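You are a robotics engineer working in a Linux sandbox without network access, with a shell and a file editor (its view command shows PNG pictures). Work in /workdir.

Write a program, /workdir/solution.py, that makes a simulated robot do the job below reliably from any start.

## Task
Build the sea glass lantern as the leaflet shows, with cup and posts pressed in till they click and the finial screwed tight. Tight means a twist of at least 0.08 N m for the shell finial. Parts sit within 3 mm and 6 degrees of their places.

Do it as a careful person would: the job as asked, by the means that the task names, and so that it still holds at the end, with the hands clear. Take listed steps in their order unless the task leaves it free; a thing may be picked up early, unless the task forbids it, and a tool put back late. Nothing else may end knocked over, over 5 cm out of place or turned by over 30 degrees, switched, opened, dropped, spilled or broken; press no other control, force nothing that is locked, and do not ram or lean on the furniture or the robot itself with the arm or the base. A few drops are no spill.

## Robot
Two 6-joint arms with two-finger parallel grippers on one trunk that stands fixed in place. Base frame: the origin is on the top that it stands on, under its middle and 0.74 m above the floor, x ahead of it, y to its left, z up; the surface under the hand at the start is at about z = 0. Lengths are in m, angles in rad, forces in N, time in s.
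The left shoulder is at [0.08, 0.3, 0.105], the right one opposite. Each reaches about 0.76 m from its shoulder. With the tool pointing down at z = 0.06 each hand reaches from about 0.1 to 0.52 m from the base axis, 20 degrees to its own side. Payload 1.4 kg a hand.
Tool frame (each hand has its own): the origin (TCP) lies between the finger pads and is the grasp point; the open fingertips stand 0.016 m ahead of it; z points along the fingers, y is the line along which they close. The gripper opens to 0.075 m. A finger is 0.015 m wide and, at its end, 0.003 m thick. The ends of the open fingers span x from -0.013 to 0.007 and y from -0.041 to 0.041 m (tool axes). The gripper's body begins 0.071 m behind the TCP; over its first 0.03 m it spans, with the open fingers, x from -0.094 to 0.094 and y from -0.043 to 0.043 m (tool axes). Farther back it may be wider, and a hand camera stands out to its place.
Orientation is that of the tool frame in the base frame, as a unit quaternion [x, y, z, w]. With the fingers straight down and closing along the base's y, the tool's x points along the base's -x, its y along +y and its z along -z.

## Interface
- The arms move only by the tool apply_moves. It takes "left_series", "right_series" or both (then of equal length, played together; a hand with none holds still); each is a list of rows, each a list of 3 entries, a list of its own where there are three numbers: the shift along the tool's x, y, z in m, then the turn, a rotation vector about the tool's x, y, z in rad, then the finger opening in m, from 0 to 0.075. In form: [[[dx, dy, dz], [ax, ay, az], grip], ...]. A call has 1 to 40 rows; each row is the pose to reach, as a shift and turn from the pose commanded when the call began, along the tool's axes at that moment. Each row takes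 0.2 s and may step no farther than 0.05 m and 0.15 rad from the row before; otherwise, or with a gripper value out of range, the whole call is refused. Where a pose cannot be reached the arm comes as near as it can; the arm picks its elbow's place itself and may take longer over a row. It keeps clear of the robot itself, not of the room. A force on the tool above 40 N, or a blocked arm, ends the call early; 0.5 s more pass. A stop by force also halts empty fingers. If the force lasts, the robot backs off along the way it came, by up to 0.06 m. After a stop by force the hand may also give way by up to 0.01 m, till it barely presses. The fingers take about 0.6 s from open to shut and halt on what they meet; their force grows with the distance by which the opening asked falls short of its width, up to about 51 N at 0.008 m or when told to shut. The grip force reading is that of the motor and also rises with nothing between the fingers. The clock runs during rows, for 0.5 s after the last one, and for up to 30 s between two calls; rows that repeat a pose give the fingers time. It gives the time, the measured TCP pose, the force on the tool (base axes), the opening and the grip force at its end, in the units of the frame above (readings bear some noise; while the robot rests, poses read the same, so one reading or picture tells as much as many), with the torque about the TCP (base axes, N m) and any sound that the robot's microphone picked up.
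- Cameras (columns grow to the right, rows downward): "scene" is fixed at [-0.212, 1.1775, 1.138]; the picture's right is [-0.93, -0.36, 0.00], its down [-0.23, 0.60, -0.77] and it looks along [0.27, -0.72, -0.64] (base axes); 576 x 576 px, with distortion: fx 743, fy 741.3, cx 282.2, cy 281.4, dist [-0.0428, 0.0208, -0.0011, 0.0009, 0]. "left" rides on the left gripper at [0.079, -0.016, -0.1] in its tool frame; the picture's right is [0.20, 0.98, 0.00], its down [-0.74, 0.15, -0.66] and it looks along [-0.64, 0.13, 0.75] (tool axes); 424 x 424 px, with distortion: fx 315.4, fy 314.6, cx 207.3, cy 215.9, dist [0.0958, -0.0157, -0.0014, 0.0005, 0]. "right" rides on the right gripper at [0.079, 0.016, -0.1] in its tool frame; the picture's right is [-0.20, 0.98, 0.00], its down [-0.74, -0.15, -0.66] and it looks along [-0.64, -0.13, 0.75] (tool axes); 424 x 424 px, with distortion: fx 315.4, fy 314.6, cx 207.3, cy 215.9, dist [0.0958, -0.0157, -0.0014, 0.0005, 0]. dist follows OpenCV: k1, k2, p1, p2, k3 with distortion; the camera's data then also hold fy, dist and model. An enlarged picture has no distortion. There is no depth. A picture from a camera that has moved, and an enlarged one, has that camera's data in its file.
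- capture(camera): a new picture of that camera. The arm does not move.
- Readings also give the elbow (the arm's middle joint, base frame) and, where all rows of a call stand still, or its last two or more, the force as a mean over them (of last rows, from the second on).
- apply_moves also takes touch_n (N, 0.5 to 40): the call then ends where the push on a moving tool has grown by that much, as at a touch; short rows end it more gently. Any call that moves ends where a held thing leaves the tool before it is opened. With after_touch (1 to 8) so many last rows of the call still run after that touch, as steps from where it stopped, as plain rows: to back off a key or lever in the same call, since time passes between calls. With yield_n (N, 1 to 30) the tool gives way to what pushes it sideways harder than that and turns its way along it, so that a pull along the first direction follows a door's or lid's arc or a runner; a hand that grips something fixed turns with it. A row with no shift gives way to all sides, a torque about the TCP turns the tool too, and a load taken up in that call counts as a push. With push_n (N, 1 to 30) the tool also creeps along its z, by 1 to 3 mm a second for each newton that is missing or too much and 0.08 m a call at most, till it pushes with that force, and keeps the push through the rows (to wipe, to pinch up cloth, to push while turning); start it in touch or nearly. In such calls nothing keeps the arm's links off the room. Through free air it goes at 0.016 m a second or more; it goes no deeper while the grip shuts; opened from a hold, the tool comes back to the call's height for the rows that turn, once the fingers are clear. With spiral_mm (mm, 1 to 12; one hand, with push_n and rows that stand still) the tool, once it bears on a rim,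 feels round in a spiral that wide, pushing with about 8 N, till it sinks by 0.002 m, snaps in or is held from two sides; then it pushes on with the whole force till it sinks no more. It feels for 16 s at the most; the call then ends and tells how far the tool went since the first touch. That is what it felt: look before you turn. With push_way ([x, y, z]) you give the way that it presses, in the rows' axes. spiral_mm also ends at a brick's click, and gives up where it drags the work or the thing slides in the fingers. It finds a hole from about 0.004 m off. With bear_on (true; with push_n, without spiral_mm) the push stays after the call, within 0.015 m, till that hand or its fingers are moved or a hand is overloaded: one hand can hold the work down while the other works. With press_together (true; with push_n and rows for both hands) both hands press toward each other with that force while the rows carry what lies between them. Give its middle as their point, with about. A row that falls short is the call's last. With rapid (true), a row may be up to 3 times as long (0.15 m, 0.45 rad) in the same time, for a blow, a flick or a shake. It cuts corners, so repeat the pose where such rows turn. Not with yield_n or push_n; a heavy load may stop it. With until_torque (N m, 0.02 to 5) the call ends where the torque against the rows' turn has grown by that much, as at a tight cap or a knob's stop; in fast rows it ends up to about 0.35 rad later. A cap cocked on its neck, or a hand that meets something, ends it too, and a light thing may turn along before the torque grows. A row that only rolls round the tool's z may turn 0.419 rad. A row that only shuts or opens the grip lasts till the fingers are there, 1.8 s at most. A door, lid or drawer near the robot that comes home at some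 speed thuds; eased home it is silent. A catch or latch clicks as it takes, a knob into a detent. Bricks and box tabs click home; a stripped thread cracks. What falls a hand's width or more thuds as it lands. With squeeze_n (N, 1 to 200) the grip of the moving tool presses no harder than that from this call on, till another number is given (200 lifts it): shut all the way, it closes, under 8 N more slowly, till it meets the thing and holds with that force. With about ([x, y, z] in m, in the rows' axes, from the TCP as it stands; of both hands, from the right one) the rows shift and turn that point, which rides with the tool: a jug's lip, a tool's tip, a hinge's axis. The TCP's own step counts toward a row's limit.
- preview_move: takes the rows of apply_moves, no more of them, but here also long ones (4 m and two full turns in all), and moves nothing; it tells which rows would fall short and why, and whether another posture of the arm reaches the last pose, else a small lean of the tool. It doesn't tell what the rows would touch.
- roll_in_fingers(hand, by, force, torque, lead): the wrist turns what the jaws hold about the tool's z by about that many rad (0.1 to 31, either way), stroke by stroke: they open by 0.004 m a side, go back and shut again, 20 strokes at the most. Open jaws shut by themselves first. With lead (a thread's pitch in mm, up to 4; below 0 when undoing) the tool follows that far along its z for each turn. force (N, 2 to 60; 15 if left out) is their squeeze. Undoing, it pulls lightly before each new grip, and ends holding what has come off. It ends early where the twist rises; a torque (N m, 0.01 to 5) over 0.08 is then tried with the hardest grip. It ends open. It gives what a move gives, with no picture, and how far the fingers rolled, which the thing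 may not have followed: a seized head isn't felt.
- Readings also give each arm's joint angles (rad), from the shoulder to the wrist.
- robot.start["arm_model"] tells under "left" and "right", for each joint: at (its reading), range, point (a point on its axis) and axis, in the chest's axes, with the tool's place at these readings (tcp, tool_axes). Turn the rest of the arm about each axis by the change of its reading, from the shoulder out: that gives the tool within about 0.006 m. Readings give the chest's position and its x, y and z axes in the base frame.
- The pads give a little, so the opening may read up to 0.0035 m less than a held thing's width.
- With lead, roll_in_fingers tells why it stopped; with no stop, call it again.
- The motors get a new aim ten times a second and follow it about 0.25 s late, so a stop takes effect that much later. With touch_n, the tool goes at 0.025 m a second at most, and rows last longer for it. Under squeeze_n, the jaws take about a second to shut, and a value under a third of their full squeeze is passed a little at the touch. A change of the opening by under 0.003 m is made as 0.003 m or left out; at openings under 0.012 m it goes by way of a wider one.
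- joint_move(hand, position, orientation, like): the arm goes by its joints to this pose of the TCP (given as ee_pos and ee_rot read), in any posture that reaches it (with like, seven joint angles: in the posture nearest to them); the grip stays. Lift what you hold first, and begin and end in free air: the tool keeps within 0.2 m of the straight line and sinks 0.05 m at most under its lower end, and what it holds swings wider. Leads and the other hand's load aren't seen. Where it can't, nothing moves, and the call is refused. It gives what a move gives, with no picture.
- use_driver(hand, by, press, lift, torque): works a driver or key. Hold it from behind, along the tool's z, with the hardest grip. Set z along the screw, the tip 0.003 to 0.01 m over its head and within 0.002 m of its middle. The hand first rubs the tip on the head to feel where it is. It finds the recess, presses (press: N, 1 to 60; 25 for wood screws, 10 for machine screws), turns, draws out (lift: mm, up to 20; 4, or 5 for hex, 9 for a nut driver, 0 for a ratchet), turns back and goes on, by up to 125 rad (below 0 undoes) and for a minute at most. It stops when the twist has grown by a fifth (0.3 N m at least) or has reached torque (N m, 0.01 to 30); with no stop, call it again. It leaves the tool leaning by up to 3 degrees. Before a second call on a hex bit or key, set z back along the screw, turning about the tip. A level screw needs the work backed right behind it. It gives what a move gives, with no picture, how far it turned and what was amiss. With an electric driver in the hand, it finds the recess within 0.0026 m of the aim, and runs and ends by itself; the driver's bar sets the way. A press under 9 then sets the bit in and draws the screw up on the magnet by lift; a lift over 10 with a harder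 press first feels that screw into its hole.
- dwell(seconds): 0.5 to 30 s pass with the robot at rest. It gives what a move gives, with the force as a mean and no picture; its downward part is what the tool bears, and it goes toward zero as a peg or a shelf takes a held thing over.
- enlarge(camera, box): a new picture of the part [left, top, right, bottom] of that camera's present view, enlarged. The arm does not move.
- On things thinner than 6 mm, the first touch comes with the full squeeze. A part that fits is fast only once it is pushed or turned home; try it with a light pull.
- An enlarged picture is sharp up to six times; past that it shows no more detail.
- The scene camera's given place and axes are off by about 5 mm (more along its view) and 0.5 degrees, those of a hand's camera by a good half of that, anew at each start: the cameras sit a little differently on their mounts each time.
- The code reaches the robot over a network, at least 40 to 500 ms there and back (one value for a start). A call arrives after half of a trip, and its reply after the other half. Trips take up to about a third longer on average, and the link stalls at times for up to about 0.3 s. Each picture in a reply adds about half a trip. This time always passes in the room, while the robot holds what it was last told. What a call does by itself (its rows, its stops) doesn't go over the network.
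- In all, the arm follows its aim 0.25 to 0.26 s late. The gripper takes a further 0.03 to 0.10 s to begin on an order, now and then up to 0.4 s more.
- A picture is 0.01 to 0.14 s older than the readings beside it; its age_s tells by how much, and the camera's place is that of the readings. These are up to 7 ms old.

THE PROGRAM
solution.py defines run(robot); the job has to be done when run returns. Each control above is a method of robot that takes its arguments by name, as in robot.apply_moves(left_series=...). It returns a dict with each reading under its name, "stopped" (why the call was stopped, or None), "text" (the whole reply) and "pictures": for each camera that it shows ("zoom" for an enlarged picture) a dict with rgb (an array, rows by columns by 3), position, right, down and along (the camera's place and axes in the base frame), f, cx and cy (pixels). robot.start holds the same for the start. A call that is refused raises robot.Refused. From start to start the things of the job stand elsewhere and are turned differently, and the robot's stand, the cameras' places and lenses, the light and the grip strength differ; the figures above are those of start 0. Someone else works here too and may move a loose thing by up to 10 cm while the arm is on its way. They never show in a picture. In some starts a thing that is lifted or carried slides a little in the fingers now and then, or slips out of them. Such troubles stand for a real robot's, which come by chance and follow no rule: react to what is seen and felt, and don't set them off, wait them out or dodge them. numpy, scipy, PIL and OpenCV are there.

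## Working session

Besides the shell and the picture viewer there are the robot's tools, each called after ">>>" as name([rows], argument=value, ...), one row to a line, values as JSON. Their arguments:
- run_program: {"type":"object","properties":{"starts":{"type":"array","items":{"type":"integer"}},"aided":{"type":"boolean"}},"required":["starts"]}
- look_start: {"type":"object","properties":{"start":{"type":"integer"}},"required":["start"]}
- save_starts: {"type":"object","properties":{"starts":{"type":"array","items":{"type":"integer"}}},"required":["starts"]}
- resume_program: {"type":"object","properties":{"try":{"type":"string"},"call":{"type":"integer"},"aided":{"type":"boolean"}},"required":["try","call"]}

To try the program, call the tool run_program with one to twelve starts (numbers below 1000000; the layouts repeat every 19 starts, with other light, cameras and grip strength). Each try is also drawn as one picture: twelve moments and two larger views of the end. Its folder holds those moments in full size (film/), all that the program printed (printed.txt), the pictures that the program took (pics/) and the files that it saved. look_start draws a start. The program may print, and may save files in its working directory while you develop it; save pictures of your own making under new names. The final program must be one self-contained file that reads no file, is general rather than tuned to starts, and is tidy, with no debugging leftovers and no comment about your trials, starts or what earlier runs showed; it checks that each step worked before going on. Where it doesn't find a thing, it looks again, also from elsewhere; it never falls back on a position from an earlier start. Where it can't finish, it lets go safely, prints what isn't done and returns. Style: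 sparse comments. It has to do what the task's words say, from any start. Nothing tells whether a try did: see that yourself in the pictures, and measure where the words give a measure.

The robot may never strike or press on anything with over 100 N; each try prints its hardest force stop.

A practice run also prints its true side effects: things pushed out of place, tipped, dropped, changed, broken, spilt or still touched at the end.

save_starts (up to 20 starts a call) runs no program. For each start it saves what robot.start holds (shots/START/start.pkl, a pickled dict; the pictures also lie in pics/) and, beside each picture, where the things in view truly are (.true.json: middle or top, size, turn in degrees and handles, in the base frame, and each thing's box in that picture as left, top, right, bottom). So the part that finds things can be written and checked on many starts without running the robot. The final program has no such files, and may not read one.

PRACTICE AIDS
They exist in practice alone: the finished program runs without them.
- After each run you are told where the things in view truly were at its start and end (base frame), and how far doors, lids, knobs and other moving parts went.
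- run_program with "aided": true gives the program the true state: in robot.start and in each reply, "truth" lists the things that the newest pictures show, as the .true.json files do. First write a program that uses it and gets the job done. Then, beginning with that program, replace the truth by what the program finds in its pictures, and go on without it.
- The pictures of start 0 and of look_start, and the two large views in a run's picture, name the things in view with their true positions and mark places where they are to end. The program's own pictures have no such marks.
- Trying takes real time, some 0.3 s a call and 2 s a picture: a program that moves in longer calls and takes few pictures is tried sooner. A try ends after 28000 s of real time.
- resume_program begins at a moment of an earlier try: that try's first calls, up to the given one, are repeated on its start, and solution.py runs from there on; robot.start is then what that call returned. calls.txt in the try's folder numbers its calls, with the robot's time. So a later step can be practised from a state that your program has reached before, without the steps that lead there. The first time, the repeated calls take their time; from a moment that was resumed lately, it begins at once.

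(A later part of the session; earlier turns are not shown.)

```bash
cd /workdir; cat src/a_kin.py src/b_shape.py
```

```text
"""Builds the sea glass lantern with two arms, guided by models of its parts that are fitted to the pictures."""
import collections
import itertools
import math

import cv2
import numpy as np
from scipy.sparse.csgraph import dijkstra
from scipy.spatial import ConvexHull, cKDTree
from scipy.spatial.transform import Rotation

HANDS = ('left', 'right')
UP = np.array([0.0, 0.0, 1.0])


# ---------------------------------------------------------------- geometry

def unit(v):
    v = np.asarray(v, float)
    return v / np.maximum(np.linalg.norm(v, axis=-1, keepdims=True), 1e-12)


def turn(vector):
    return cv2.Rodrigues(np.asarray(vector, float))[0]


def turn_vector(R):
    return Rotation.from_matrix(R).as_rotvec()


def axis_turn(axis, angle):
    angle = np.asarray(angle, float)
    R = np.zeros(angle.shape + (3, 3))
    i, j = (axis + 1) % 3, (axis + 2) % 3
    R[..., axis, axis] = 1
    R[..., i, i] = R[..., j, j] = np.cos(angle)
    R[..., j, i] = np.sin(angle)
    R[..., i, j] = -np.sin(angle)
    return R


def pose(p=(0, 0, 0), R=None):
    p = np.asarray(p, float)
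    R = np.eye(3) if R is None else R
    T = np.zeros(np.broadcast_shapes(p.shape[:-1], R.shape[:-2]) + (4, 4))
    T[..., :3, :3], T[..., :3, 3], T[..., 3, 3] = R, p, 1
    return T


def flat_pose(x, y, z=0.0, yaw=0.0):
    return pose((x, y, z), axis_turn(2, yaw))


def inverse(T):
    R = np.swapaxes(T[..., :3, :3], -1, -2)
    return pose(-(R @ T[..., :3, 3:])[..., 0], R)


def apply(T, points):
    return np.asarray(points, float) @ np.swapaxes(T[..., :3, :3], -1, -2) + (T[:3, 3] if T.ndim == 2 else T[..., None, :3, 3])


def shifted(T, by):
    T = T.copy()
    T[..., :3, 3] += by
    return T


def nudged(T, step):
    """The pose T, shifted and turned about its own origin along the outer axes."""
    return pose(T[:3, 3] + step[:3], turn(step[3:]) @ T[:3, :3])


def difference(A, B):
    """The step that takes pose B to pose A."""
    return np.r_[A[:3, 3] - B[:3, 3], turn_vector(A[:3, :3] @ B[:3, :3].T)]


def yaw_of(T):
    return math.atan2(T[1, 0] - T[0, 1], T[0, 0] + T[1, 1])


def tilt_of(T):
    return math.acos(np.clip(T[2, 2], -1, 1))


def wrap(angle, period=2 * math.pi):
    return (angle + period / 2) % period - period / 2


def down_tool(heading, tilt):
    """Tool axes: fingers down and leaning by tilt toward the heading, closing across the heading."""
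    return axis_turn(2, heading) @ axis_turn(1, -np.asarray(tilt, float)) @ DOWN


# ---------------------------------------------------------------- arms

DOWN = np.diag([-1.0, 1.0, -1.0])
FOOT = {'left': np.array([0.06, 0.3, 0.0]), 'right': np.array([0.06, -0.3, 0.0])}
SHOULDER = np.array([0.02, 0.0, 0.105])
UPPER_ARM = np.array([0.0, 0.0, 0.264])
FOREARM = np.array([0.245, 0.0, 0.06])
WRIST = np.array([0.0, 0.0, -0.074])
WRIST_TO_TCP = np.array([0.044, 0.0, 0.1663])
JOINT_LOW = np.array([-2.58, -1.535, 0.035, -1.535, -1.535, -2.059])
JOINT_HIGH = np.array([2.58, 2.059, 3.054, 1.535, 1.535, 2.059])
LINK_MASSES = ((1, 1, 1.2, (0, 0, 0.158)), (2, 2, 0.9, (0.122, 0, 0.03)), (3, 3, 0.45, (0.05, 0, -0.05)),
               (5, 5, 0.9, (-0.044, 0, -0.1)))


def tool_reading(reply, hand):
    return pose(reply[hand + '_ee_pos'], Rotation.from_quat(reply[hand + '_ee_rot']).as_matrix())


def links(hand, q):
    """Frames of the turret, upper arm, forearm, wrist, hand and tool."""
    q = np.asarray(q, float)
    R0 = axis_turn(2, q[..., 0])
    R1 = R0 @ axis_turn(1, q[..., 1])
    R2 = R1 @ axis_turn(1, q[..., 2] - math.pi / 2)
    R3 = R2 @ axis_turn(1, q[..., 3] - math.pi / 2)
    R4 = R3 @ axis_turn(0, q[..., 4])
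    R5 = R4 @ axis_turn(2, q[..., 5]) @ DOWN
    shoulder = FOOT[hand] + R0 @ SHOULDER
    elbow = shoulder + R1 @ UPPER_ARM
    wrist = elbow + R2 @ FOREARM
    centre = wrist + R3 @ WRIST
    return [pose(FOOT[hand], R0), pose(shoulder, R1), pose(elbow, R2), pose(wrist, R3), pose(centre, R4),
            pose(centre + R5 @ WRIST_TO_TCP, R5)]


def forward(hand, q):
    return links(hand, q)[-1]


def solve(hand, T, offsets=0.0):
    """Joint angles for tool poses, and how far they are from the nearest limit (below 0: out of reach)."""
    R = T[..., :3, :3]
    centre = T[..., :3, 3] - R @ WRIST_TO_TCP - FOOT[hand]
    q0 = np.arctan2(centre[..., 1], centre[..., 0])
    M = axis_turn(2, -q0) @ R @ DOWN
    pitch = np.arctan2(M[..., 0, 2], M[..., 2, 2])
    q4 = np.arcsin(np.clip(-M[..., 1, 2], -1, 1))
    q5 = np.arctan2(M[..., 1, 0], M[..., 1, 1])
    radius = np.hypot(centre[..., 0], centre[..., 1])
    x = radius - SHOULDER[0] - WRIST[2] * np.sin(pitch)
    z = centre[..., 2] - SHOULDER[2] - WRIST[2] * np.cos(pitch)
    a, b = UPPER_ARM[2], np.linalg.norm(FOREARM)
    cosine = (x * x + z * z - a * a - b * b) / (2 * a * b)
    bend = np.arccos(np.clip(cosine, -1, 1))
    q1 = np.arctan2(x, z) - np.arctan2(b * np.sin(bend), a + b * np.cos(bend))
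    q2 = bend + math.atan2(FOREARM[2], FOREARM[0])
    q = np.stack([q0, q1, q2, wrap(pitch + math.pi - q1 - q2), q4, q5], -1)
    room = np.minimum(q - offsets - JOINT_LOW, JOINT_HIGH + offsets - q).min(-1)
    return q, np.minimum(room, np.minimum(bend - 0.3, (radius - 0.07) * 10))


def joint_lines(frames):
    """A point on each joint's axis, and the axis."""
    which = ((0, 2), (1, 1), (2, 1), (3, 1), (4, 0), (4, 2))
    return (np.stack([frames[k][..., :3, 3] for k, _ in which], -2),
            np.stack([frames[k][..., :3, axis] for k, axis in which], -2))


def jacobian(hand, q, point):
    points, axes = joint_lines(links(hand, q))
    return np.c_[np.cross(axes, point - points), axes].T


def gravity_load(hand, q):
    """The torque that the arm's weight puts on each joint."""
    frames = links(hand, q)
    points, axes = joint_lines(frames)
    load = np.zeros(np.shape(q))
    for link, last_joint, mass, middle in LINK_MASSES:
        lever = apply(frames[link], [middle]) - points
        load[..., :last_joint + 1] += (np.cross(lever, -9.81 * mass * UP) * axes).sum(-1)[..., :last_joint + 1]
    return load


# ---------------------------------------------------------------- shapes

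class Solid:
    """A convex solid, given by its corners."""

    def __init__(self, *corners):
        self.corners = np.vstack(corners).astype(float)
        planes = ConvexHull(self.corners).equations
        self.planes = planes[np.unique(planes.round(5) + 0.0, axis=0, return_index=True)[1]]
        self.middle = (self.corners.min(0) + self.corners.max(0)) / 2
        self.radius = np.linalg.norm(self.corners - self.middle, axis=1).max()

    def distance(self, points):
        return (points @ self.planes[:, :3].T + self.planes[:, 3]).max(-1)

    def hides(self, points, eye, grow):
        """Which of the points the solid hides from the eye."""
        near = passes_near(points, eye, self.middle, self.radius + 2 * abs(grow))
        if near.any():
            height = points[near] @ self.planes[:, :3].T + self.planes[:, 3] - grow
            slope = (eye - points[near]) @ self.planes[:, :3].T
            at = -height / np.where(np.abs(slope) < 1e-12, 1e-12, slope)
            enter = np.where(slope <= -1e-12, at, 0).max(1)
            leave = np.where(slope > -1e-12, at, 1).min(1)
            near[near] = np.maximum(enter, 0) < np.minimum(leave, 1)
        return near


def passes_near(points, eye, middle, radius):
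    rays = eye - points
    along = np.clip(((middle - points) * rays).sum(-1) / (rays * rays).sum(-1), 0, 1)
    return np.linalg.norm(points + along[..., None] * rays - middle, axis=-1) < radius


def box(x, y, z):
    return Solid(list(itertools.product(x, y, z)))


def rectangle(half_x, half_y, z, x=0.0, y=0.0):
    return np.array([(x + a * half_x, y + b * half_y, z) for a, b in ((1, 1), (-1, 1), (-1, -1), (1, -1))])


def square(half, z, x=0.0, y=0.0):
    return rectangle(half, half, z, x, y)


def circle(radius, z, n=16):
    a = np.arange(n) * 2 * math.pi / n
    return np.c_[radius * np.cos(a), radius * np.sin(a), np.full(n, z)]


def turned(profile, n=24):
    return Solid(*[circle(r, z, n) for r, z in profile])


def walls(profile):
    return [a + b for a, b in zip(profile, profile[1:])]


def loop(points):
    return list(zip(points, np.roll(points, -1, 0)))


def cage(*levels):
    """The edges of a stack of polygons."""
    return [e for level in levels for e in loop(level)] + [e for a, b in zip(levels, levels[1:]) for e in zip(a, b)]


def quarters(*points):
    return [np.vstack(points) @ axis_turn(2, k * math.pi / 2).T for k in range(4)]


def along_edges(edges, lengths, gap):
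    """Evenly spread points on edges, and the edge of each."""
    counts = np.clip(np.round(lengths / gap), 1, 60).astype(int)
    edge = np.repeat(np.arange(len(edges)), counts)
    share = (np.arange(len(edge)) - np.repeat(np.cumsum(counts) - counts, counts) + 0.5) / counts[edge]
    return edges[edge, 0] + (edges[edge, 1] - edges[edge, 0]) * share[:, None], edge


class Shape:
    """Solids that hide, a hull that collides, and the edges that show in a picture."""

    def __init__(self, solids, edges=(), rings=(), cones=(), hull=None, period=math.pi / 2):
        self.solids, self.hull, self.cones, self.period = list(solids), list(hull or solids), list(cones), period
        ring_edges = [e for r, z in rings for e in loop(circle(r * 1.001, z, 36 if r > 0.005 else 12))]
        self.edges = np.array(list(edges) + ring_edges).reshape(-1, 2, 3)
        self.corners = np.vstack([s.corners for s in self.hull])
        self.middle = (self.corners.min(0) + self.corners.max(0)) / 2
        self.radius = np.linalg.norm(self.corners - self.middle, axis=1).max()
        self.skin = self.spread_over_hull(300)

    def spread_over_hull(self, count):
        faces = np.vstack([s.corners[ConvexHull(s.corners).simplices] for s in self.hull])
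        area = np.linalg.norm(np.cross(faces[:, 1] - faces[:, 0], faces[:, 2] - faces[:, 0]), axis=1)
        random = np.random.default_rng(0)
        chosen = faces[random.choice(len(faces), count, p=area / area.sum())]
        return (chosen * random.dirichlet(np.ones(3), count)[..., None]).sum(1)

    def edges_from(self, eye):
        """The edges, with the outlines that the round walls have from this eye."""
        outlines = []
        for r0, z0, r1, z1 in self.cones:
            cosine = (r0 + (r1 - r0) * (eye[2] - z0) / (z1 - z0)) / max(math.hypot(*eye[:2]), 1e-6)
            if abs(cosine) < 1:
                for a in math.atan2(eye[1], eye[0]) + np.array([-1, 1]) * math.acos(cosine):
                    outlines.append([(r * math.cos(a), r * math.sin(a), z) for r, z in ((r0, z0), (r1, z1))])
        return np.vstack([self.edges, np.reshape(outlines, (-1, 2, 3))])

    def hides(self, points, eye, grow=-0.0002):
        hidden = passes_near(points, eye, self.middle, self.radius + 2 * abs(grow))
        if hidden.any():
            hidden[hidden] = np.any([solid.hides(points[hidden], eye, grow) for solid in self.solids], 0)
        return hidden

    def distance(self, points):
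        return np.min([s.distance(points) for s in self.hull], 0)


# ---------------------------------------------------------------- the kit

BASE_TOP = 0.024
PITCH = 0.048
SOCKET = 0.0105
SOCKET_FLOOR = 0.0105
POST_SHOULDER = 0.114
POST_LENGTH = 0.124
PANE_HALF = 0.0435
PANE_HEIGHT = 0.098
FRAME_HEIGHT = 0.012
ROOF_EAVE = 0.0095
ROOF_TOP = 0.0505
STUD_TIP = 0.0585
CUP_FLOOR = 0.0103
CUP_HEIGHT = 0.024


def base_shape():
    pin = [(0.00375, BASE_TOP), (0.00375, 0.03), (0.0025, 0.033)]
    solids = [box((-0.07, 0.07), (-0.07, 0.07), (0, SOCKET_FLOOR)), turned(pin, 12)]
    for strip in ((-0.07, -PITCH - SOCKET), (SOCKET - PITCH, PITCH - SOCKET), (PITCH + SOCKET, 0.07)):
        solids += [box(strip, (-0.07, 0.07), (0, BASE_TOP)), box((-0.07, 0.07), strip, (0, BASE_TOP))]
    edges = cage(square(0.07, 0), square(0.07, BASE_TOP))
    for x, y, _ in square(PITCH, 0):
        edges += loop(square(SOCKET, BASE_TOP, x, y))
    return Shape(solids, edges, cones=walls(pin), hull=[box((-0.07, 0.07), (-0.07, 0.07), (0, BASE_TOP)), solids[1]])


def post_shape():
    pin = [(0.0029, 0.112), (0.0029, 0.121), (0.0012, POST_LENGTH)]
    middle = (0.00597, 0.00597)
    bars = quarters(square(0.00403, 0, *middle), square(0.00403, 0.11, *middle), square(0.00262, POST_SHOULDER, *middle))
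    edges = []
    for bar in bars:
        edges += list(zip(bar[[0, 1, 3]], bar[[4, 5, 7]])) + cage(bar[4:8], bar[8:]) + [bar[[0, 1]], bar[[0, 3]]]
    solids = [box((-0.004, 0.004), (-0.004, 0.004), (0, 0.112)), turned(pin, 12)] + [Solid(bar) for bar in bars]
    return Shape(solids, edges, cones=walls(pin), hull=[Solid(square(0.01, 0), square(0.01, POST_SHOULDER)), solids[1]])


def pane_shape():
    half = [(PANE_HALF - 0.003, 0), (PANE_HALF, 0.003), (PANE_HALF, PANE_HEIGHT - 0.003), (PANE_HALF - 0.003, PANE_HEIGHT)]
    faces = [np.array([(x, y, z) for x, z in half + [(-x, z) for x, z in half[::-1]]]) for y in (-0.0015, 0.0015)]
    return Shape([Solid(*faces)], loop(faces[0]) + loop(faces[1]), period=math.pi)


def frame_shape():
    bars = quarters(list(itertools.product((0.0392, 0.061), (-0.061, 0.061), (0, FRAME_HEIGHT))))
    edges = [e for half in (0.0392, 0.061) for e in cage(square(half, 0), square(half, FRAME_HEIGHT))]
    for x, y, _ in square(PITCH, 0):
        edges += loop(square(0.00365, FRAME_HEIGHT, x, y))
    return Shape([Solid(bar) for bar in bars], edges)


def roof_shape():
    levels = [square(0.055, ROOF_EAVE), square(0.017, 0.0307), square(0.017, ROOF_TOP)]
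    stud = [(0.0029, ROOF_TOP), (0.0029, STUD_TIP)]
    solids = [Solid(*levels[:2]), Solid(*levels[1:]), turned(stud, 12), Solid(square(0.037, 0), square(0.038, ROOF_EAVE))]
    return Shape(solids, cage(*levels), rings=stud, cones=walls(stud))


def cup_shape():
    outer, inner = circle(0.0235, 0, 18), circle(0.0223, 0, 18)
    foot = turned([(0.015, 0), (0.015, 0.006)])
    solids = [foot, turned([(0.0235, 0.006), (0.0235, CUP_FLOOR)])]
    solids += [Solid([p + z * UP for p in (outer[k], outer[k - 1], inner[k], inner[k - 1]) for z in (0.006, CUP_HEIGHT)])
               for k in range(18)]
    wall = [(0.0235, 0.006), (0.0235, CUP_HEIGHT)]
    return Shape(solids, rings=wall + [(0.0219, CUP_HEIGHT), (0.0219, CUP_FLOOR), (0.015, 0)], cones=walls(wall),
                 hull=[foot, turned(wall)], period=0)


def candle_shape():
    wall = [(0.02, 0), (0.02, 0.046)]
    return Shape([turned(wall, 36)], rings=wall, cones=walls(wall), period=0)


def finial_shape():
    collar = [(0.0125, 0), (0.0125, 0.011)]
    shell = [(0.0125, 0.011), (0.014, 0.013), (0.014, 0.021), (0.001, 0.044)]
    return Shape([turned(collar), turned(shell)], rings=collar, cones=walls(collar) + walls(shell[1:]), period=0)


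def block_shape(half_x, half_y, height):
    levels = [rectangle(half_x, half_y, z) for z in (0, height)]
    return Shape([Solid(*levels)], cage(*levels), period=math.pi)


def leaflet_shape():
    sheet = np.array([(-0.0965, 0.21, 0), (-0.0965, -0.21, 0), (0.0965, -0.21, 0.265), (0.0965, 0.21, 0.265)])
    return Shape([Solid(sheet, rectangle(0.0965, 0.21, 0))], loop(sheet), period=2 * math.pi)


SHAPES = {'base': base_shape(), 'post': post_shape(), 'pane': pane_shape(), 'frame': frame_shape(), 'roof': roof_shape(),
          'cup': cup_shape(), 'candle': candle_shape(), 'finial': finial_shape(), 'leaflet': leaflet_shape(),
          'post block': block_shape(0.1, 0.03, 0.028), 'pane block': block_shape(0.085, 0.052, 0.026)}
RACKS = {'post block': ('post', [flat_pose(x, 0, 0.008) for x in (-0.075, -0.025, 0.025, 0.075)]),
         'pane block': ('pane', [flat_pose(x, 0, 0.008, math.pi / 2) for x in (-0.06, -0.02, 0.02, 0.06)])}
```

```bash
cd /workdir; cat src/c_world.py src/d_see.py
```

```text
# ---------------------------------------------------------------- the robot's own body

# Sections of a finger: z, back edge x, inner face y, outer face y.
FINGER_SECTIONS = np.array([(0.016, -0.006, 0.0, 0.003), (-0.005, -0.023, 0.0005, 0.007), (-0.038, -0.05, 0.002, 0.018),
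                            (-0.058, -0.094, 0.003, 0.024)])
FINGER_FRONT = 0.007


def finger_shape():
    levels = [list(itertools.product((back, FINGER_FRONT), (inner, outer), (z,))) for z, back, inner, outer in FINGER_SECTIONS]
    return Shape([Solid(*levels[:3]), Solid(*levels[2:])])


def finger_balls():
    balls = []
    for z in (0.0143, 0.009, 0.003, -0.004, -0.012, -0.022, -0.034, -0.048):
        back, inner, outer = (np.interp(-z, -FINGER_SECTIONS[:, 0], FINGER_SECTIONS[:, k]) for k in (1, 2, 3))
        r = (outer - inner) / 2
        for x in np.linspace(back + r, FINGER_FRONT - r, int((FINGER_FRONT - back) / (1.6 * r + 0.004)) + 2):
            balls.append((x, inner + r, z, r))
    return np.array(balls)


def rod(start, end, radius, count):
    return np.c_[np.linspace(start, end, count), np.full(count, radius)]


FINGER, FINGER_BALLS = finger_shape(), finger_balls()
PALM = Shape([box((-0.094, 0.009), (-0.07, 0.07), (-0.085, -0.056))])
LINK_BALLS = {
    1: np.vstack([rod((0, 0, 0), (0, 0, 0.2), 0.045, 5), rod((0, 0, 0.264), (0, 0, 0.264), 0.056, 1)]),
    2: np.vstack([rod((0.04, 0, 0.05), (0.245, 0, 0.06), 0.044, 6)]),
    3: np.vstack([rod((0.045, 0, -0.074), (0.075, 0, -0.074), 0.041, 2), rod((0.04, 0, -0.025), (0.04, 0, -0.025), 0.042, 1)]),
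    5: np.vstack([rod((-0.044, 0, -0.105), (-0.044, 0, -0.17), 0.035, 3), rod((-0.005, 0, -0.122), (0.06, 0, -0.122), 0.017, 4),
                  rod((-0.08, 0, -0.097), (-0.08, 0, -0.097), 0.02, 1)]
                 + [rod((-0.083, y, -0.074), (-0.004, y, -0.074), 0.016, 5) for y in (-0.031, 0, 0.031)])}
POLE = np.vstack([rod((0, 0, 0.0), (0, 0, 0.0), 0.062, 1), rod((0, 0, 0.05), (-0.22, 0, 0.62), 0.035, 16)])
UPPER_ARM_BALLS = len(LINK_BALLS[1])
HAND_BALLS = UPPER_ARM_BALLS + len(LINK_BALLS[2]) + len(LINK_BALLS[3])


def arm_balls(hand, q, gap):
    """Middles and radii of balls that fill the arm, from the shoulder to the fingertips."""
    frames = links(hand, q)
    camera = (0.085, -0.017 if hand == 'left' else 0.017, -0.107, 0.027)
    finger = FINGER_BALLS + (0, gap / 2, 0, 0)
    groups = dict(LINK_BALLS)
    groups[5] = np.vstack([groups[5], camera, finger, finger * (1, -1, 1, 1)])
    return (np.concatenate([apply(frames[k], balls[:, :3]) for k, balls in groups.items()], -2),
            np.concatenate([balls[:, 3] for balls in groups.values()]))


# ---------------------------------------------------------------- what is known of the world

DEGREE = math.pi / 180
OFFSET_SPREAD = np.full(6, 2.2 * DEGREE)
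STRAY_SPREAD = np.array([0.15, 0.15, 0.18, 0.22, 0.22, 0.22]) * DEGREE
PLAY = np.array([0.0025, 0, 0, 0, 0, 0.0007])
SAG = np.array([0, 0.08, 0.1, 0.25, 0.5, 0.3]) * DEGREE
SAG_SPREAD = np.array([0, 0.04, 0.05, 0.2, 0.3, 0.3]) * DEGREE
ARM_TERMS = {'left': 0, 'right': 18}
BODY_COUNT = 22


def spread(shift, height, tilt, yaw):
    return np.array([shift, shift, height, tilt * DEGREE, tilt * DEGREE, yaw * DEGREE])


class Body:
    """A camera or a thing. Its pose is held relative to its parent: the table (None), a hand or another body."""

    def __init__(self, kind, slot):
        self.kind, self.slot, self.shape = kind, slot, SHAPES.get(kind)
        self.parent, self.anchor, self.colour = None, None, kind

    def __str__(self):
        return self.kind if self.colour == self.kind else f'{self.colour} {self.kind}'


class World:
    """One Kalman filter over the errors of both arms, the mounts of the cameras and the poses of all things."""

    def __init__(self, start):
        size = 36 + 6 * BODY_COUNT
        self.x, self.P, self.bodies = np.zeros(size), np.zeros((size, size)), []
        self.q = {hand: solve(hand, tool_reading(start, hand))[0] for hand in HANDS}
        self.gap = {hand: start[hand + '_finger_gap'] for hand in HANDS}
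        self.wall = -0.47
        self.play = {hand: np.zeros(6) for hand in HANDS}
        self.cameras = {}
        for hand, first in ARM_TERMS.items():
            terms = np.arange(first, first + 18)
            self.P[terms, terms] = np.r_[OFFSET_SPREAD, STRAY_SPREAD, SAG_SPREAD] ** 2
            self.x[terms[12:]] = SAG
            mount = inverse(forward(hand, self.q[hand])) @ camera_pose(start['pictures'][hand])
            self.cameras[hand] = self.add('camera')
            self.put(self.cameras[hand], mount, spread(0.003, 0.006, 0.3, 0.3), hand)
        self.cameras['scene'] = self.add('camera')
        self.put(self.cameras['scene'], camera_pose(start['pictures']['scene']), spread(0.006, 0.015, 0.5, 0.5))

    def add(self, kind):
        first = 36 + 6 * len(self.bodies)
        self.bodies.append(Body(kind, slice(first, first + 6)))
        return self.bodies[-1]

    def things(self):
        return [body for body in self.bodies if body.shape and body.anchor is not None]

    def children(self, parent):
        return [body for body in self.things() if body.parent == parent]

    def family(self, body):
        return [body] + self.children(body)

    def put(self, body, local, sigmas, parent=None, about=None):
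        """Set a pose in the parent's frame afresh; the sigmas hold along the body's own axes, or those of about."""
        body.parent, body.anchor = parent, local.copy()
        self.x[body.slot], self.P[body.slot], self.P[:, body.slot] = 0, 0, 0
        self.doubt(body, sigmas, about)

    def doubt(self, body, sigmas, about=None):
        local = self.local(body)
        about = local if about is None else about
        A = np.zeros((6, 6))
        A[:3, :3] = A[3:, 3:] = about[:3, :3]
        A[:3, 3:] = np.cross(about[:3, :3].T, local[:3, 3] - about[:3, 3]).T
        self.P[body.slot, body.slot] += (A * sigmas ** 2) @ A.T

    def local(self, body):
        return nudged(body.anchor, self.x[body.slot])

    def offsets(self, hand):
        return self.x[ARM_TERMS[hand]:][:6]

    def joint_errors(self, hand, q):
        offsets, stray, sag = self.x[ARM_TERMS[hand]:][:18].reshape(3, 6)
        return offsets + stray + sag * gravity_load(hand, q)

    def joints(self, hand):
        """The joint angles as they truly are."""
        return self.q[hand] + self.joint_errors(hand, self.q[hand]) + self.play[hand]

    def note_joints(self, hand, q, by_way_of=()):
        """Take new readings. The farther the arm has gone, the less is still known of its stray errors."""
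        for step in np.diff([self.q[hand], *by_way_of, q], axis=0):
            self.play[hand] = np.clip(self.play[hand] - step, -PLAY, PLAY)
        moved = np.abs(q - self.q[hand])
        keep = math.exp(-np.linalg.norm(moved) / 0.7) * (1 - 0.2 * np.minimum(moved / 0.01, 1))
        terms = np.arange(6, 12) + ARM_TERMS[hand]
        self.x[terms] *= keep
        self.P[terms] *= keep[:, None]
        self.P[:, terms] *= keep
        self.P[terms, terms] += (1 - keep ** 2) * STRAY_SPREAD ** 2
        self.q[hand] = q

    def pose(self, node):
        if node is None:
            return np.eye(4)
        return forward(node, self.joints(node)) if node in HANDS else self.pose(node.parent) @ self.local(node)

    def motion(self, node):
        """The pose of a hand or body, and its twist about the origin for a change in each term of the state."""
        G = np.zeros((6, len(self.x)))
        if node is None:
            return np.eye(4), G
        if node in HANDS:
            q = self.joints(node)
            J = jacobian(node, q, np.zeros(3))
            G[:, ARM_TERMS[node]:][:, :18] = np.c_[J, J, J * gravity_load(node, q)]
            return forward(node, q), G
        above, G = self.motion(node.parent)
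        T, axes = above @ self.local(node), above[:3, :3]
        G[:, node.slot] = np.block([[axes, np.cross(T[:3, 3], axes.T).T], [np.zeros((3, 3)), axes]])
        return T, G

    def corrected(self, x0, P, slopes, misses, weights):
        """One step of the iterated update from the prior x0, P; gives the new state and its covariance."""
        used = np.flatnonzero(slopes.any(0))
        J = slopes[:, used]
        H = J.T @ (J * weights[:, None])
        gain = np.linalg.solve(np.eye(len(used)) + P[np.ix_(used, used)] @ H, P[used]).T
        x = x0 + gain @ (J.T @ (weights * misses) + H @ (self.x - x0)[used])
        P = P - gain @ H @ P[used]
        return x, (P + P.T) / 2

    def hidden(self, points, camera, eye, but=(), hands=HANDS):
        """Which points the robot, or things other than those named, hide from a camera at eye."""
        hidden = np.zeros(len(points), bool)
        covers = [(body.shape, self.pose(body), -0.0002) for body in self.things() if body not in but]
        balls = [POLE]
        for hand in hands:
            q = self.joints(hand)
            for side in (1, -1):
                finger = forward(hand, q) @ pose((0, side * self.gap[hand] / 2, 0), np.diag([1.0, side, 1.0]))
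                covers.append((FINGER, finger, 0.0015))
            if hand == camera:
                covers.append((PALM, forward(hand, q), 0.0))
            else:
                balls.append(np.column_stack(arm_balls(hand, q, 0))[:-2 * len(FINGER_BALLS)])
        for shape, T, grow in covers:
            back = inverse(T)
            hidden |= shape.hides(apply(back, points), apply(back, eye), grow)
        balls = np.vstack(balls)
        return hidden | passes_near(points[:, None], eye, balls[:, :3], balls[:, 3]).any(1)


# ---------------------------------------------------------------- pictures

BINS = 8
EDGE_CONTRAST = 0.3


def camera_pose(data):
    u, _, v = np.linalg.svd(np.array([data['right'], data['down'], data['along']], float).T)
    return pose(data['position'], u @ v)


def edge_worth(gradient):
    return gradient ** 2 / (gradient ** 2 + EDGE_CONTRAST ** 2)


class Picture:
    """A picture without distortion."""

    def __init__(self, camera, data):
        self.camera, self.f, self.centre = camera, data['f'], np.array([data['cx'], data['cy']])
        self.rgb = np.asarray(data['rgb'])
        self.size = np.array(self.rgb.shape[1::-1])
        if 'dist' in data:
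            K = np.array([[self.f, 0, data['cx']], [0, data['fy'], data['cy']], [0, 0, 1]])
            even = np.array([K[0], [0, self.f, data['cy']], K[2]])
            maps = cv2.initUndistortRectifyMap(K, np.asarray(data['dist'], float), None, even, tuple(self.size), cv2.CV_32FC1)
            self.rgb = cv2.remap(self.rgb, *maps, cv2.INTER_CUBIC, borderMode=cv2.BORDER_REPLICATE)
        self.tone = cv2.GaussianBlur(np.sqrt(self.rgb.astype(np.float32) + 4), (0, 0), 0.7)
        self.maps = {}

    def pixels(self, eye, points):
        seen = apply(inverse(eye), points)
        return seen[..., :2] / np.maximum(seen[..., 2:], 1e-3) * self.f + self.centre

    def rays(self, eye, pixels):
        pixels = np.atleast_2d(pixels)
        return np.c_[(pixels - self.centre) / self.f, np.ones(len(pixels))] @ eye[:3, :3].T

    def shows(self, pixels, border=4):
        return ((pixels > border) & (pixels < self.size - 1 - border)).all(-1)

    def edges_across(self, pixels, normals, reach, count=4):
        """Offsets and worth of the strongest edges on the lines through the pixels."""
        steps = np.arange(-reach - 1, reach + 2)[:, None]
        profile = 0
        for side in (-1.5, 0, 1.5):
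            at = (pixels[:, None] + steps * normals[:, None] + side * (normals[:, ::-1] * (1, -1))[:, None]).astype(np.float32)
            profile = profile + cv2.remap(self.tone, at, None, cv2.INTER_LINEAR, borderMode=cv2.BORDER_REPLICATE) / 3
        gradient = np.linalg.norm(profile[:, 2:] - profile[:, :-2], axis=2) / 2
        a, b, c = gradient[:, :-2], gradient[:, 1:-1], gradient[:, 2:]
        peaks = np.where((b > a) & (b >= c), b, 0)
        offsets = np.arange(1 - reach, reach) + np.clip(0.5 * (a - c) / np.minimum(a - 2 * b + c, -1e-6), -0.5, 0.5)
        best = np.argsort(-peaks, 1)[:, :count]
        return np.take_along_axis(offsets, best, 1), edge_worth(np.take_along_axis(peaks, best, 1))

    def edge_maps(self, cell):
        """For each direction, how clearly an edge runs near each cell of the shrunken picture."""
        if cell not in self.maps:
            tone = cv2.resize(self.tone, None, fx=1 / cell, fy=1 / cell, interpolation=cv2.INTER_AREA)
            gx, gy = cv2.Sobel(tone, -1, 1, 0, scale=1 / 8), cv2.Sobel(tone, -1, 0, 1, scale=1 / 8)
            xx, xy, yy = (gx * gx).sum(2), (gx * gy).sum(2), (gy * gy).sum(2)
            maps = []
            for a in np.arange(BINS) * math.pi / BINS:
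                across = xx * math.cos(a) ** 2 + xy * math.sin(2 * a) + yy * math.sin(a) ** 2
                worth = across / (across + EDGE_CONTRAST ** 2) * (across > 0.8 * (xx + yy))
                maps.append(cv2.GaussianBlur(worth.astype(np.float32), (0, 0), 1.0))
            self.maps[cell] = np.minimum(np.array(maps) * 1.3, 1)
        return self.maps[cell]

    def shift_scores(self, outlines, cell, window):
        """For each outline (pixels, normals), how well it lies on edges at every shift within the window."""
        n = int(window / cell) + 1
        maps = np.pad((self.edge_maps(cell) * 255).astype(np.uint8), ((0, 0), (2 * n + 1,) * 2, (2 * n + 1,) * 2), constant_values=25)
        patches = np.lib.stride_tricks.sliding_window_view(maps, (2 * n + 1, 2 * n + 1), (1, 2))
        scores = []
        for pixels, normals in outlines:
            at = np.clip(np.round((pixels + 0.5) / cell - 0.5).astype(int) + n + 1, 0, np.array(patches.shape[2:0:-1]) - 1)
            direction = np.round(np.arctan2(normals[:, 1], normals[:, 0]) / math.pi * BINS).astype(int) % BINS
            scores.append(patches[direction, at[:, 1], at[:, 0]].sum(0, dtype=np.float32) / (255 * max(len(at), 20)))
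        return np.array(scores), np.stack(np.meshgrid(*[np.arange(-n, n + 1) * cell] * 2), -1)


def outline(picture, eye, shape, T, gap, border=4):
    """Points on the edges of a shape that face the camera, in its own frame, with their pixels and normals."""
    local_eye = apply(inverse(T), eye[:3, 3])
    edges = shape.edges_from(local_eye)
    edges = edges[(apply(inverse(eye) @ T, edges)[..., 2] > 0.02).all(1)]
    ends = picture.pixels(eye, apply(T, edges))
    lengths = np.linalg.norm(ends[:, 1] - ends[:, 0], axis=1)
    points, edge = along_edges(edges, lengths, gap)
    pixels = picture.pixels(eye, apply(T, points))
    keep = picture.shows(pixels, border) & ((np.arange(len(edge)) * 0.618034) % 1 < lengths[edge] / gap)
    keep[keep] = ~shape.hides(points[keep], local_eye)
    return points[keep], pixels[keep], (unit(ends[:, 1] - ends[:, 0])[:, ::-1] * (-1, 1))[edge[keep]]


class Sight:
    """The edges of some bodies, as a picture should show them."""

    def __init__(self, world, picture, bodies, gap, border=4):
        self.world, self.picture, self.bodies = world, picture, bodies
        eye = world.pose(world.cameras[picture.camera])
        poses = [world.pose(body) for body in bodies]
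        parts = [outline(picture, eye, body.shape, T, gap, border) for body, T in zip(bodies, poses)]
        owner = np.concatenate([np.full(len(part[0]), k) for k, part in enumerate(parts)])
        points, pixels, normals = (np.vstack(column) for column in zip(*parts))
        placed = np.vstack([apply(T, part[0]) for T, part in zip(poses, parts)])
        seen = ~world.hidden(placed, picture.camera, eye[:3, 3], bodies)
        for k, (body, T) in enumerate(zip(bodies, poses)):
            rest = seen & (owner != k)
            seen[rest] = ~body.shape.hides(apply(inverse(T), placed[rest]), apply(inverse(T), eye[:3, 3]))
        self.owner, self.points, self.pixels, self.normals = owner[seen], points[seen], pixels[seen], normals[seen]
        self.scale = picture.f / np.linalg.norm(placed[seen] - eye[:3, 3], axis=1)

    def __len__(self):
        return len(self.points)

    def project(self):
        """Where the points lie for the present state, and how they move with each of its terms."""
        eye, eye_motion = self.world.motion(self.world.cameras[self.picture.camera])
        pixels, slopes = np.zeros((len(self), 2)), np.zeros((len(self), 2, len(self.world.x)))
        for k in np.unique(self.owner):
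            T, motion = self.world.motion(self.bodies[k])
            mine = self.owner == k
            points = apply(T, self.points[mine])
            seen = apply(inverse(eye), points)
            flat = seen[:, :2] / seen[:, 2:]
            pull = (eye[:3, :2].T - flat[..., None] * eye[:3, 2]) * self.picture.f / seen[:, 2, None, None]
            pixels[mine] = flat * self.picture.f + self.picture.centre
            slopes[mine] = np.concatenate([pull, np.cross(points[:, None], pull)], 2) @ (motion - eye_motion)
        return pixels, slopes


def align(world, picture, bodies):
    """Search as widely as the state is in doubt, and move it to where the bodies' edges meet the picture's."""
    P = world.P
    for _ in range(3):
        sight = Sight(world, picture, bodies, 8, -10)
        if len(sight) < 12:
            return
        some = np.unique(np.linspace(0, len(sight) - 1, 220).astype(int))
        pixels, slopes = (a[some] for a in sight.project())
        used = np.flatnonzero(slopes.any((0, 1)))
        values, vectors = np.linalg.eigh(P[np.ix_(used, used)])
        moves = slopes[..., used] @ (vectors * np.sqrt(np.maximum(values, 0)))
        mean = moves.mean(0)
        shift_doubt = mean @ mean.T + np.eye(2) * 4
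        window = min(3.2 * math.sqrt(shift_doubt.diagonal().max()) + 2, 160)
        modes, sizes, _ = np.linalg.svd((moves - mean).reshape(2 * len(some), -1), full_matrices=False)
        modes, sizes = (modes * sizes).T[:4].reshape(-1, len(some), 2), sizes[:4] / math.sqrt(len(some))
        for cell in (1, 1.5, 2, 3, 4):
            halves = np.round(sizes / cell * 1.0).astype(int)
            if np.prod(2 * halves + 1) * (window / cell) ** 2 < 45000:
                break
        halves = np.minimum(halves, (4, 2, 1, 0)[:len(halves)])
        grid = np.array(list(itertools.product(*[np.arange(-h, h + 1) * 2.4 / (h + 0.5) for h in halves])))
        guesses = pixels + np.tensordot(grid, modes, 1)
        scores, shifts = picture.shift_scores([(guess, sight.normals[some]) for guess in guesses], cell, window)
        scores -= 0.004 * ((grid ** 2).sum(1)[:, None, None] + (shifts @ np.linalg.inv(shift_doubt) * shifts).sum(2))
        k, row, column = np.unravel_index(scores.argmax(), scores.shape)
        weights = np.full(2 * len(some), 2.0 / len(some) / cell ** 2)
        x0 = world.x
        for _ in range(2):
            world.x, narrowed = world.corrected(x0, P, slopes.reshape(len(weights), -1), (guesses[k] + shifts[row, column] - pixels).ravel(), weights)
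            pixels, slopes = (a[some] for a in sight.project())
        P = narrowed
        if cell < 2:
            return


def fit(world, picture, bodies, x0):
    """Lay the bodies' edges on the picture's. Gives the new covariance, and each body's share of edges met and count."""
    for reach, blur in ((7, 2.5), (4, 1.3), (3, 0.8)):
        sight = Sight(world, picture, bodies, 5)
        if len(sight) < 12:
            return world.P, np.zeros(len(bodies)), np.zeros(len(bodies))
        offsets, worth = picture.edges_across(sight.pixels, sight.normals, reach)
        for _ in range(3):
            pixels, slopes = sight.project()
            misses = offsets - ((pixels - sight.pixels) * sight.normals).sum(1)[:, None]
            odds = worth * np.exp(-misses ** 2 / (2 * (blur ** 2 + (0.0001 * sight.scale[:, None]) ** 2)))
            odds /= odds.sum(1, keepdims=True) + 0.1
            met = odds.sum(1)
            totals = np.bincount(sight.owner, met, len(bodies))
            weights = met * np.minimum(1, 20 / (totals + 1e-9))[sight.owner] / (0.6 ** 2 + (0.00012 * sight.scale) ** 2)
            world.x, P = world.corrected(x0, world.P, np.einsum('nij,ni->nj', slopes, sight.normals),
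                                         (odds * misses).sum(1) / (met + 1e-9), weights)
    counts = np.bincount(sight.owner, minlength=len(bodies))
    return P, np.bincount(sight.owner, met > 0.5, len(bodies)) / np.maximum(counts, 1), counts


def observe(world, picture, bodies, search=True, least=0.55):
    """Update the world from a picture. True if the bodies were seen, False if they should have been, else None."""
    x0 = world.x
    if len(Sight(world, picture, bodies, 5)) < 25:
        return None
    if search:
        align(world, picture, bodies)
    P, shares, counts = fit(world, picture, bodies, x0)
    doubt = np.sqrt(world.P.diagonal()) + 1e-9
    surprise = (world.x - x0) / doubt @ np.linalg.solve(world.P / np.outer(doubt, doubt) + 1e-9 * np.eye(len(x0)), (world.x - x0) / doubt)
    world.last = (bodies[0].kind, shares @ counts / max(counts.sum(), 1), counts.sum(), surprise)  # DEBUG
    if counts.sum() >= 25 and shares @ counts > least * counts.sum() and surprise < 60:
        world.P = P
        return True
    world.x = x0
    return False
```

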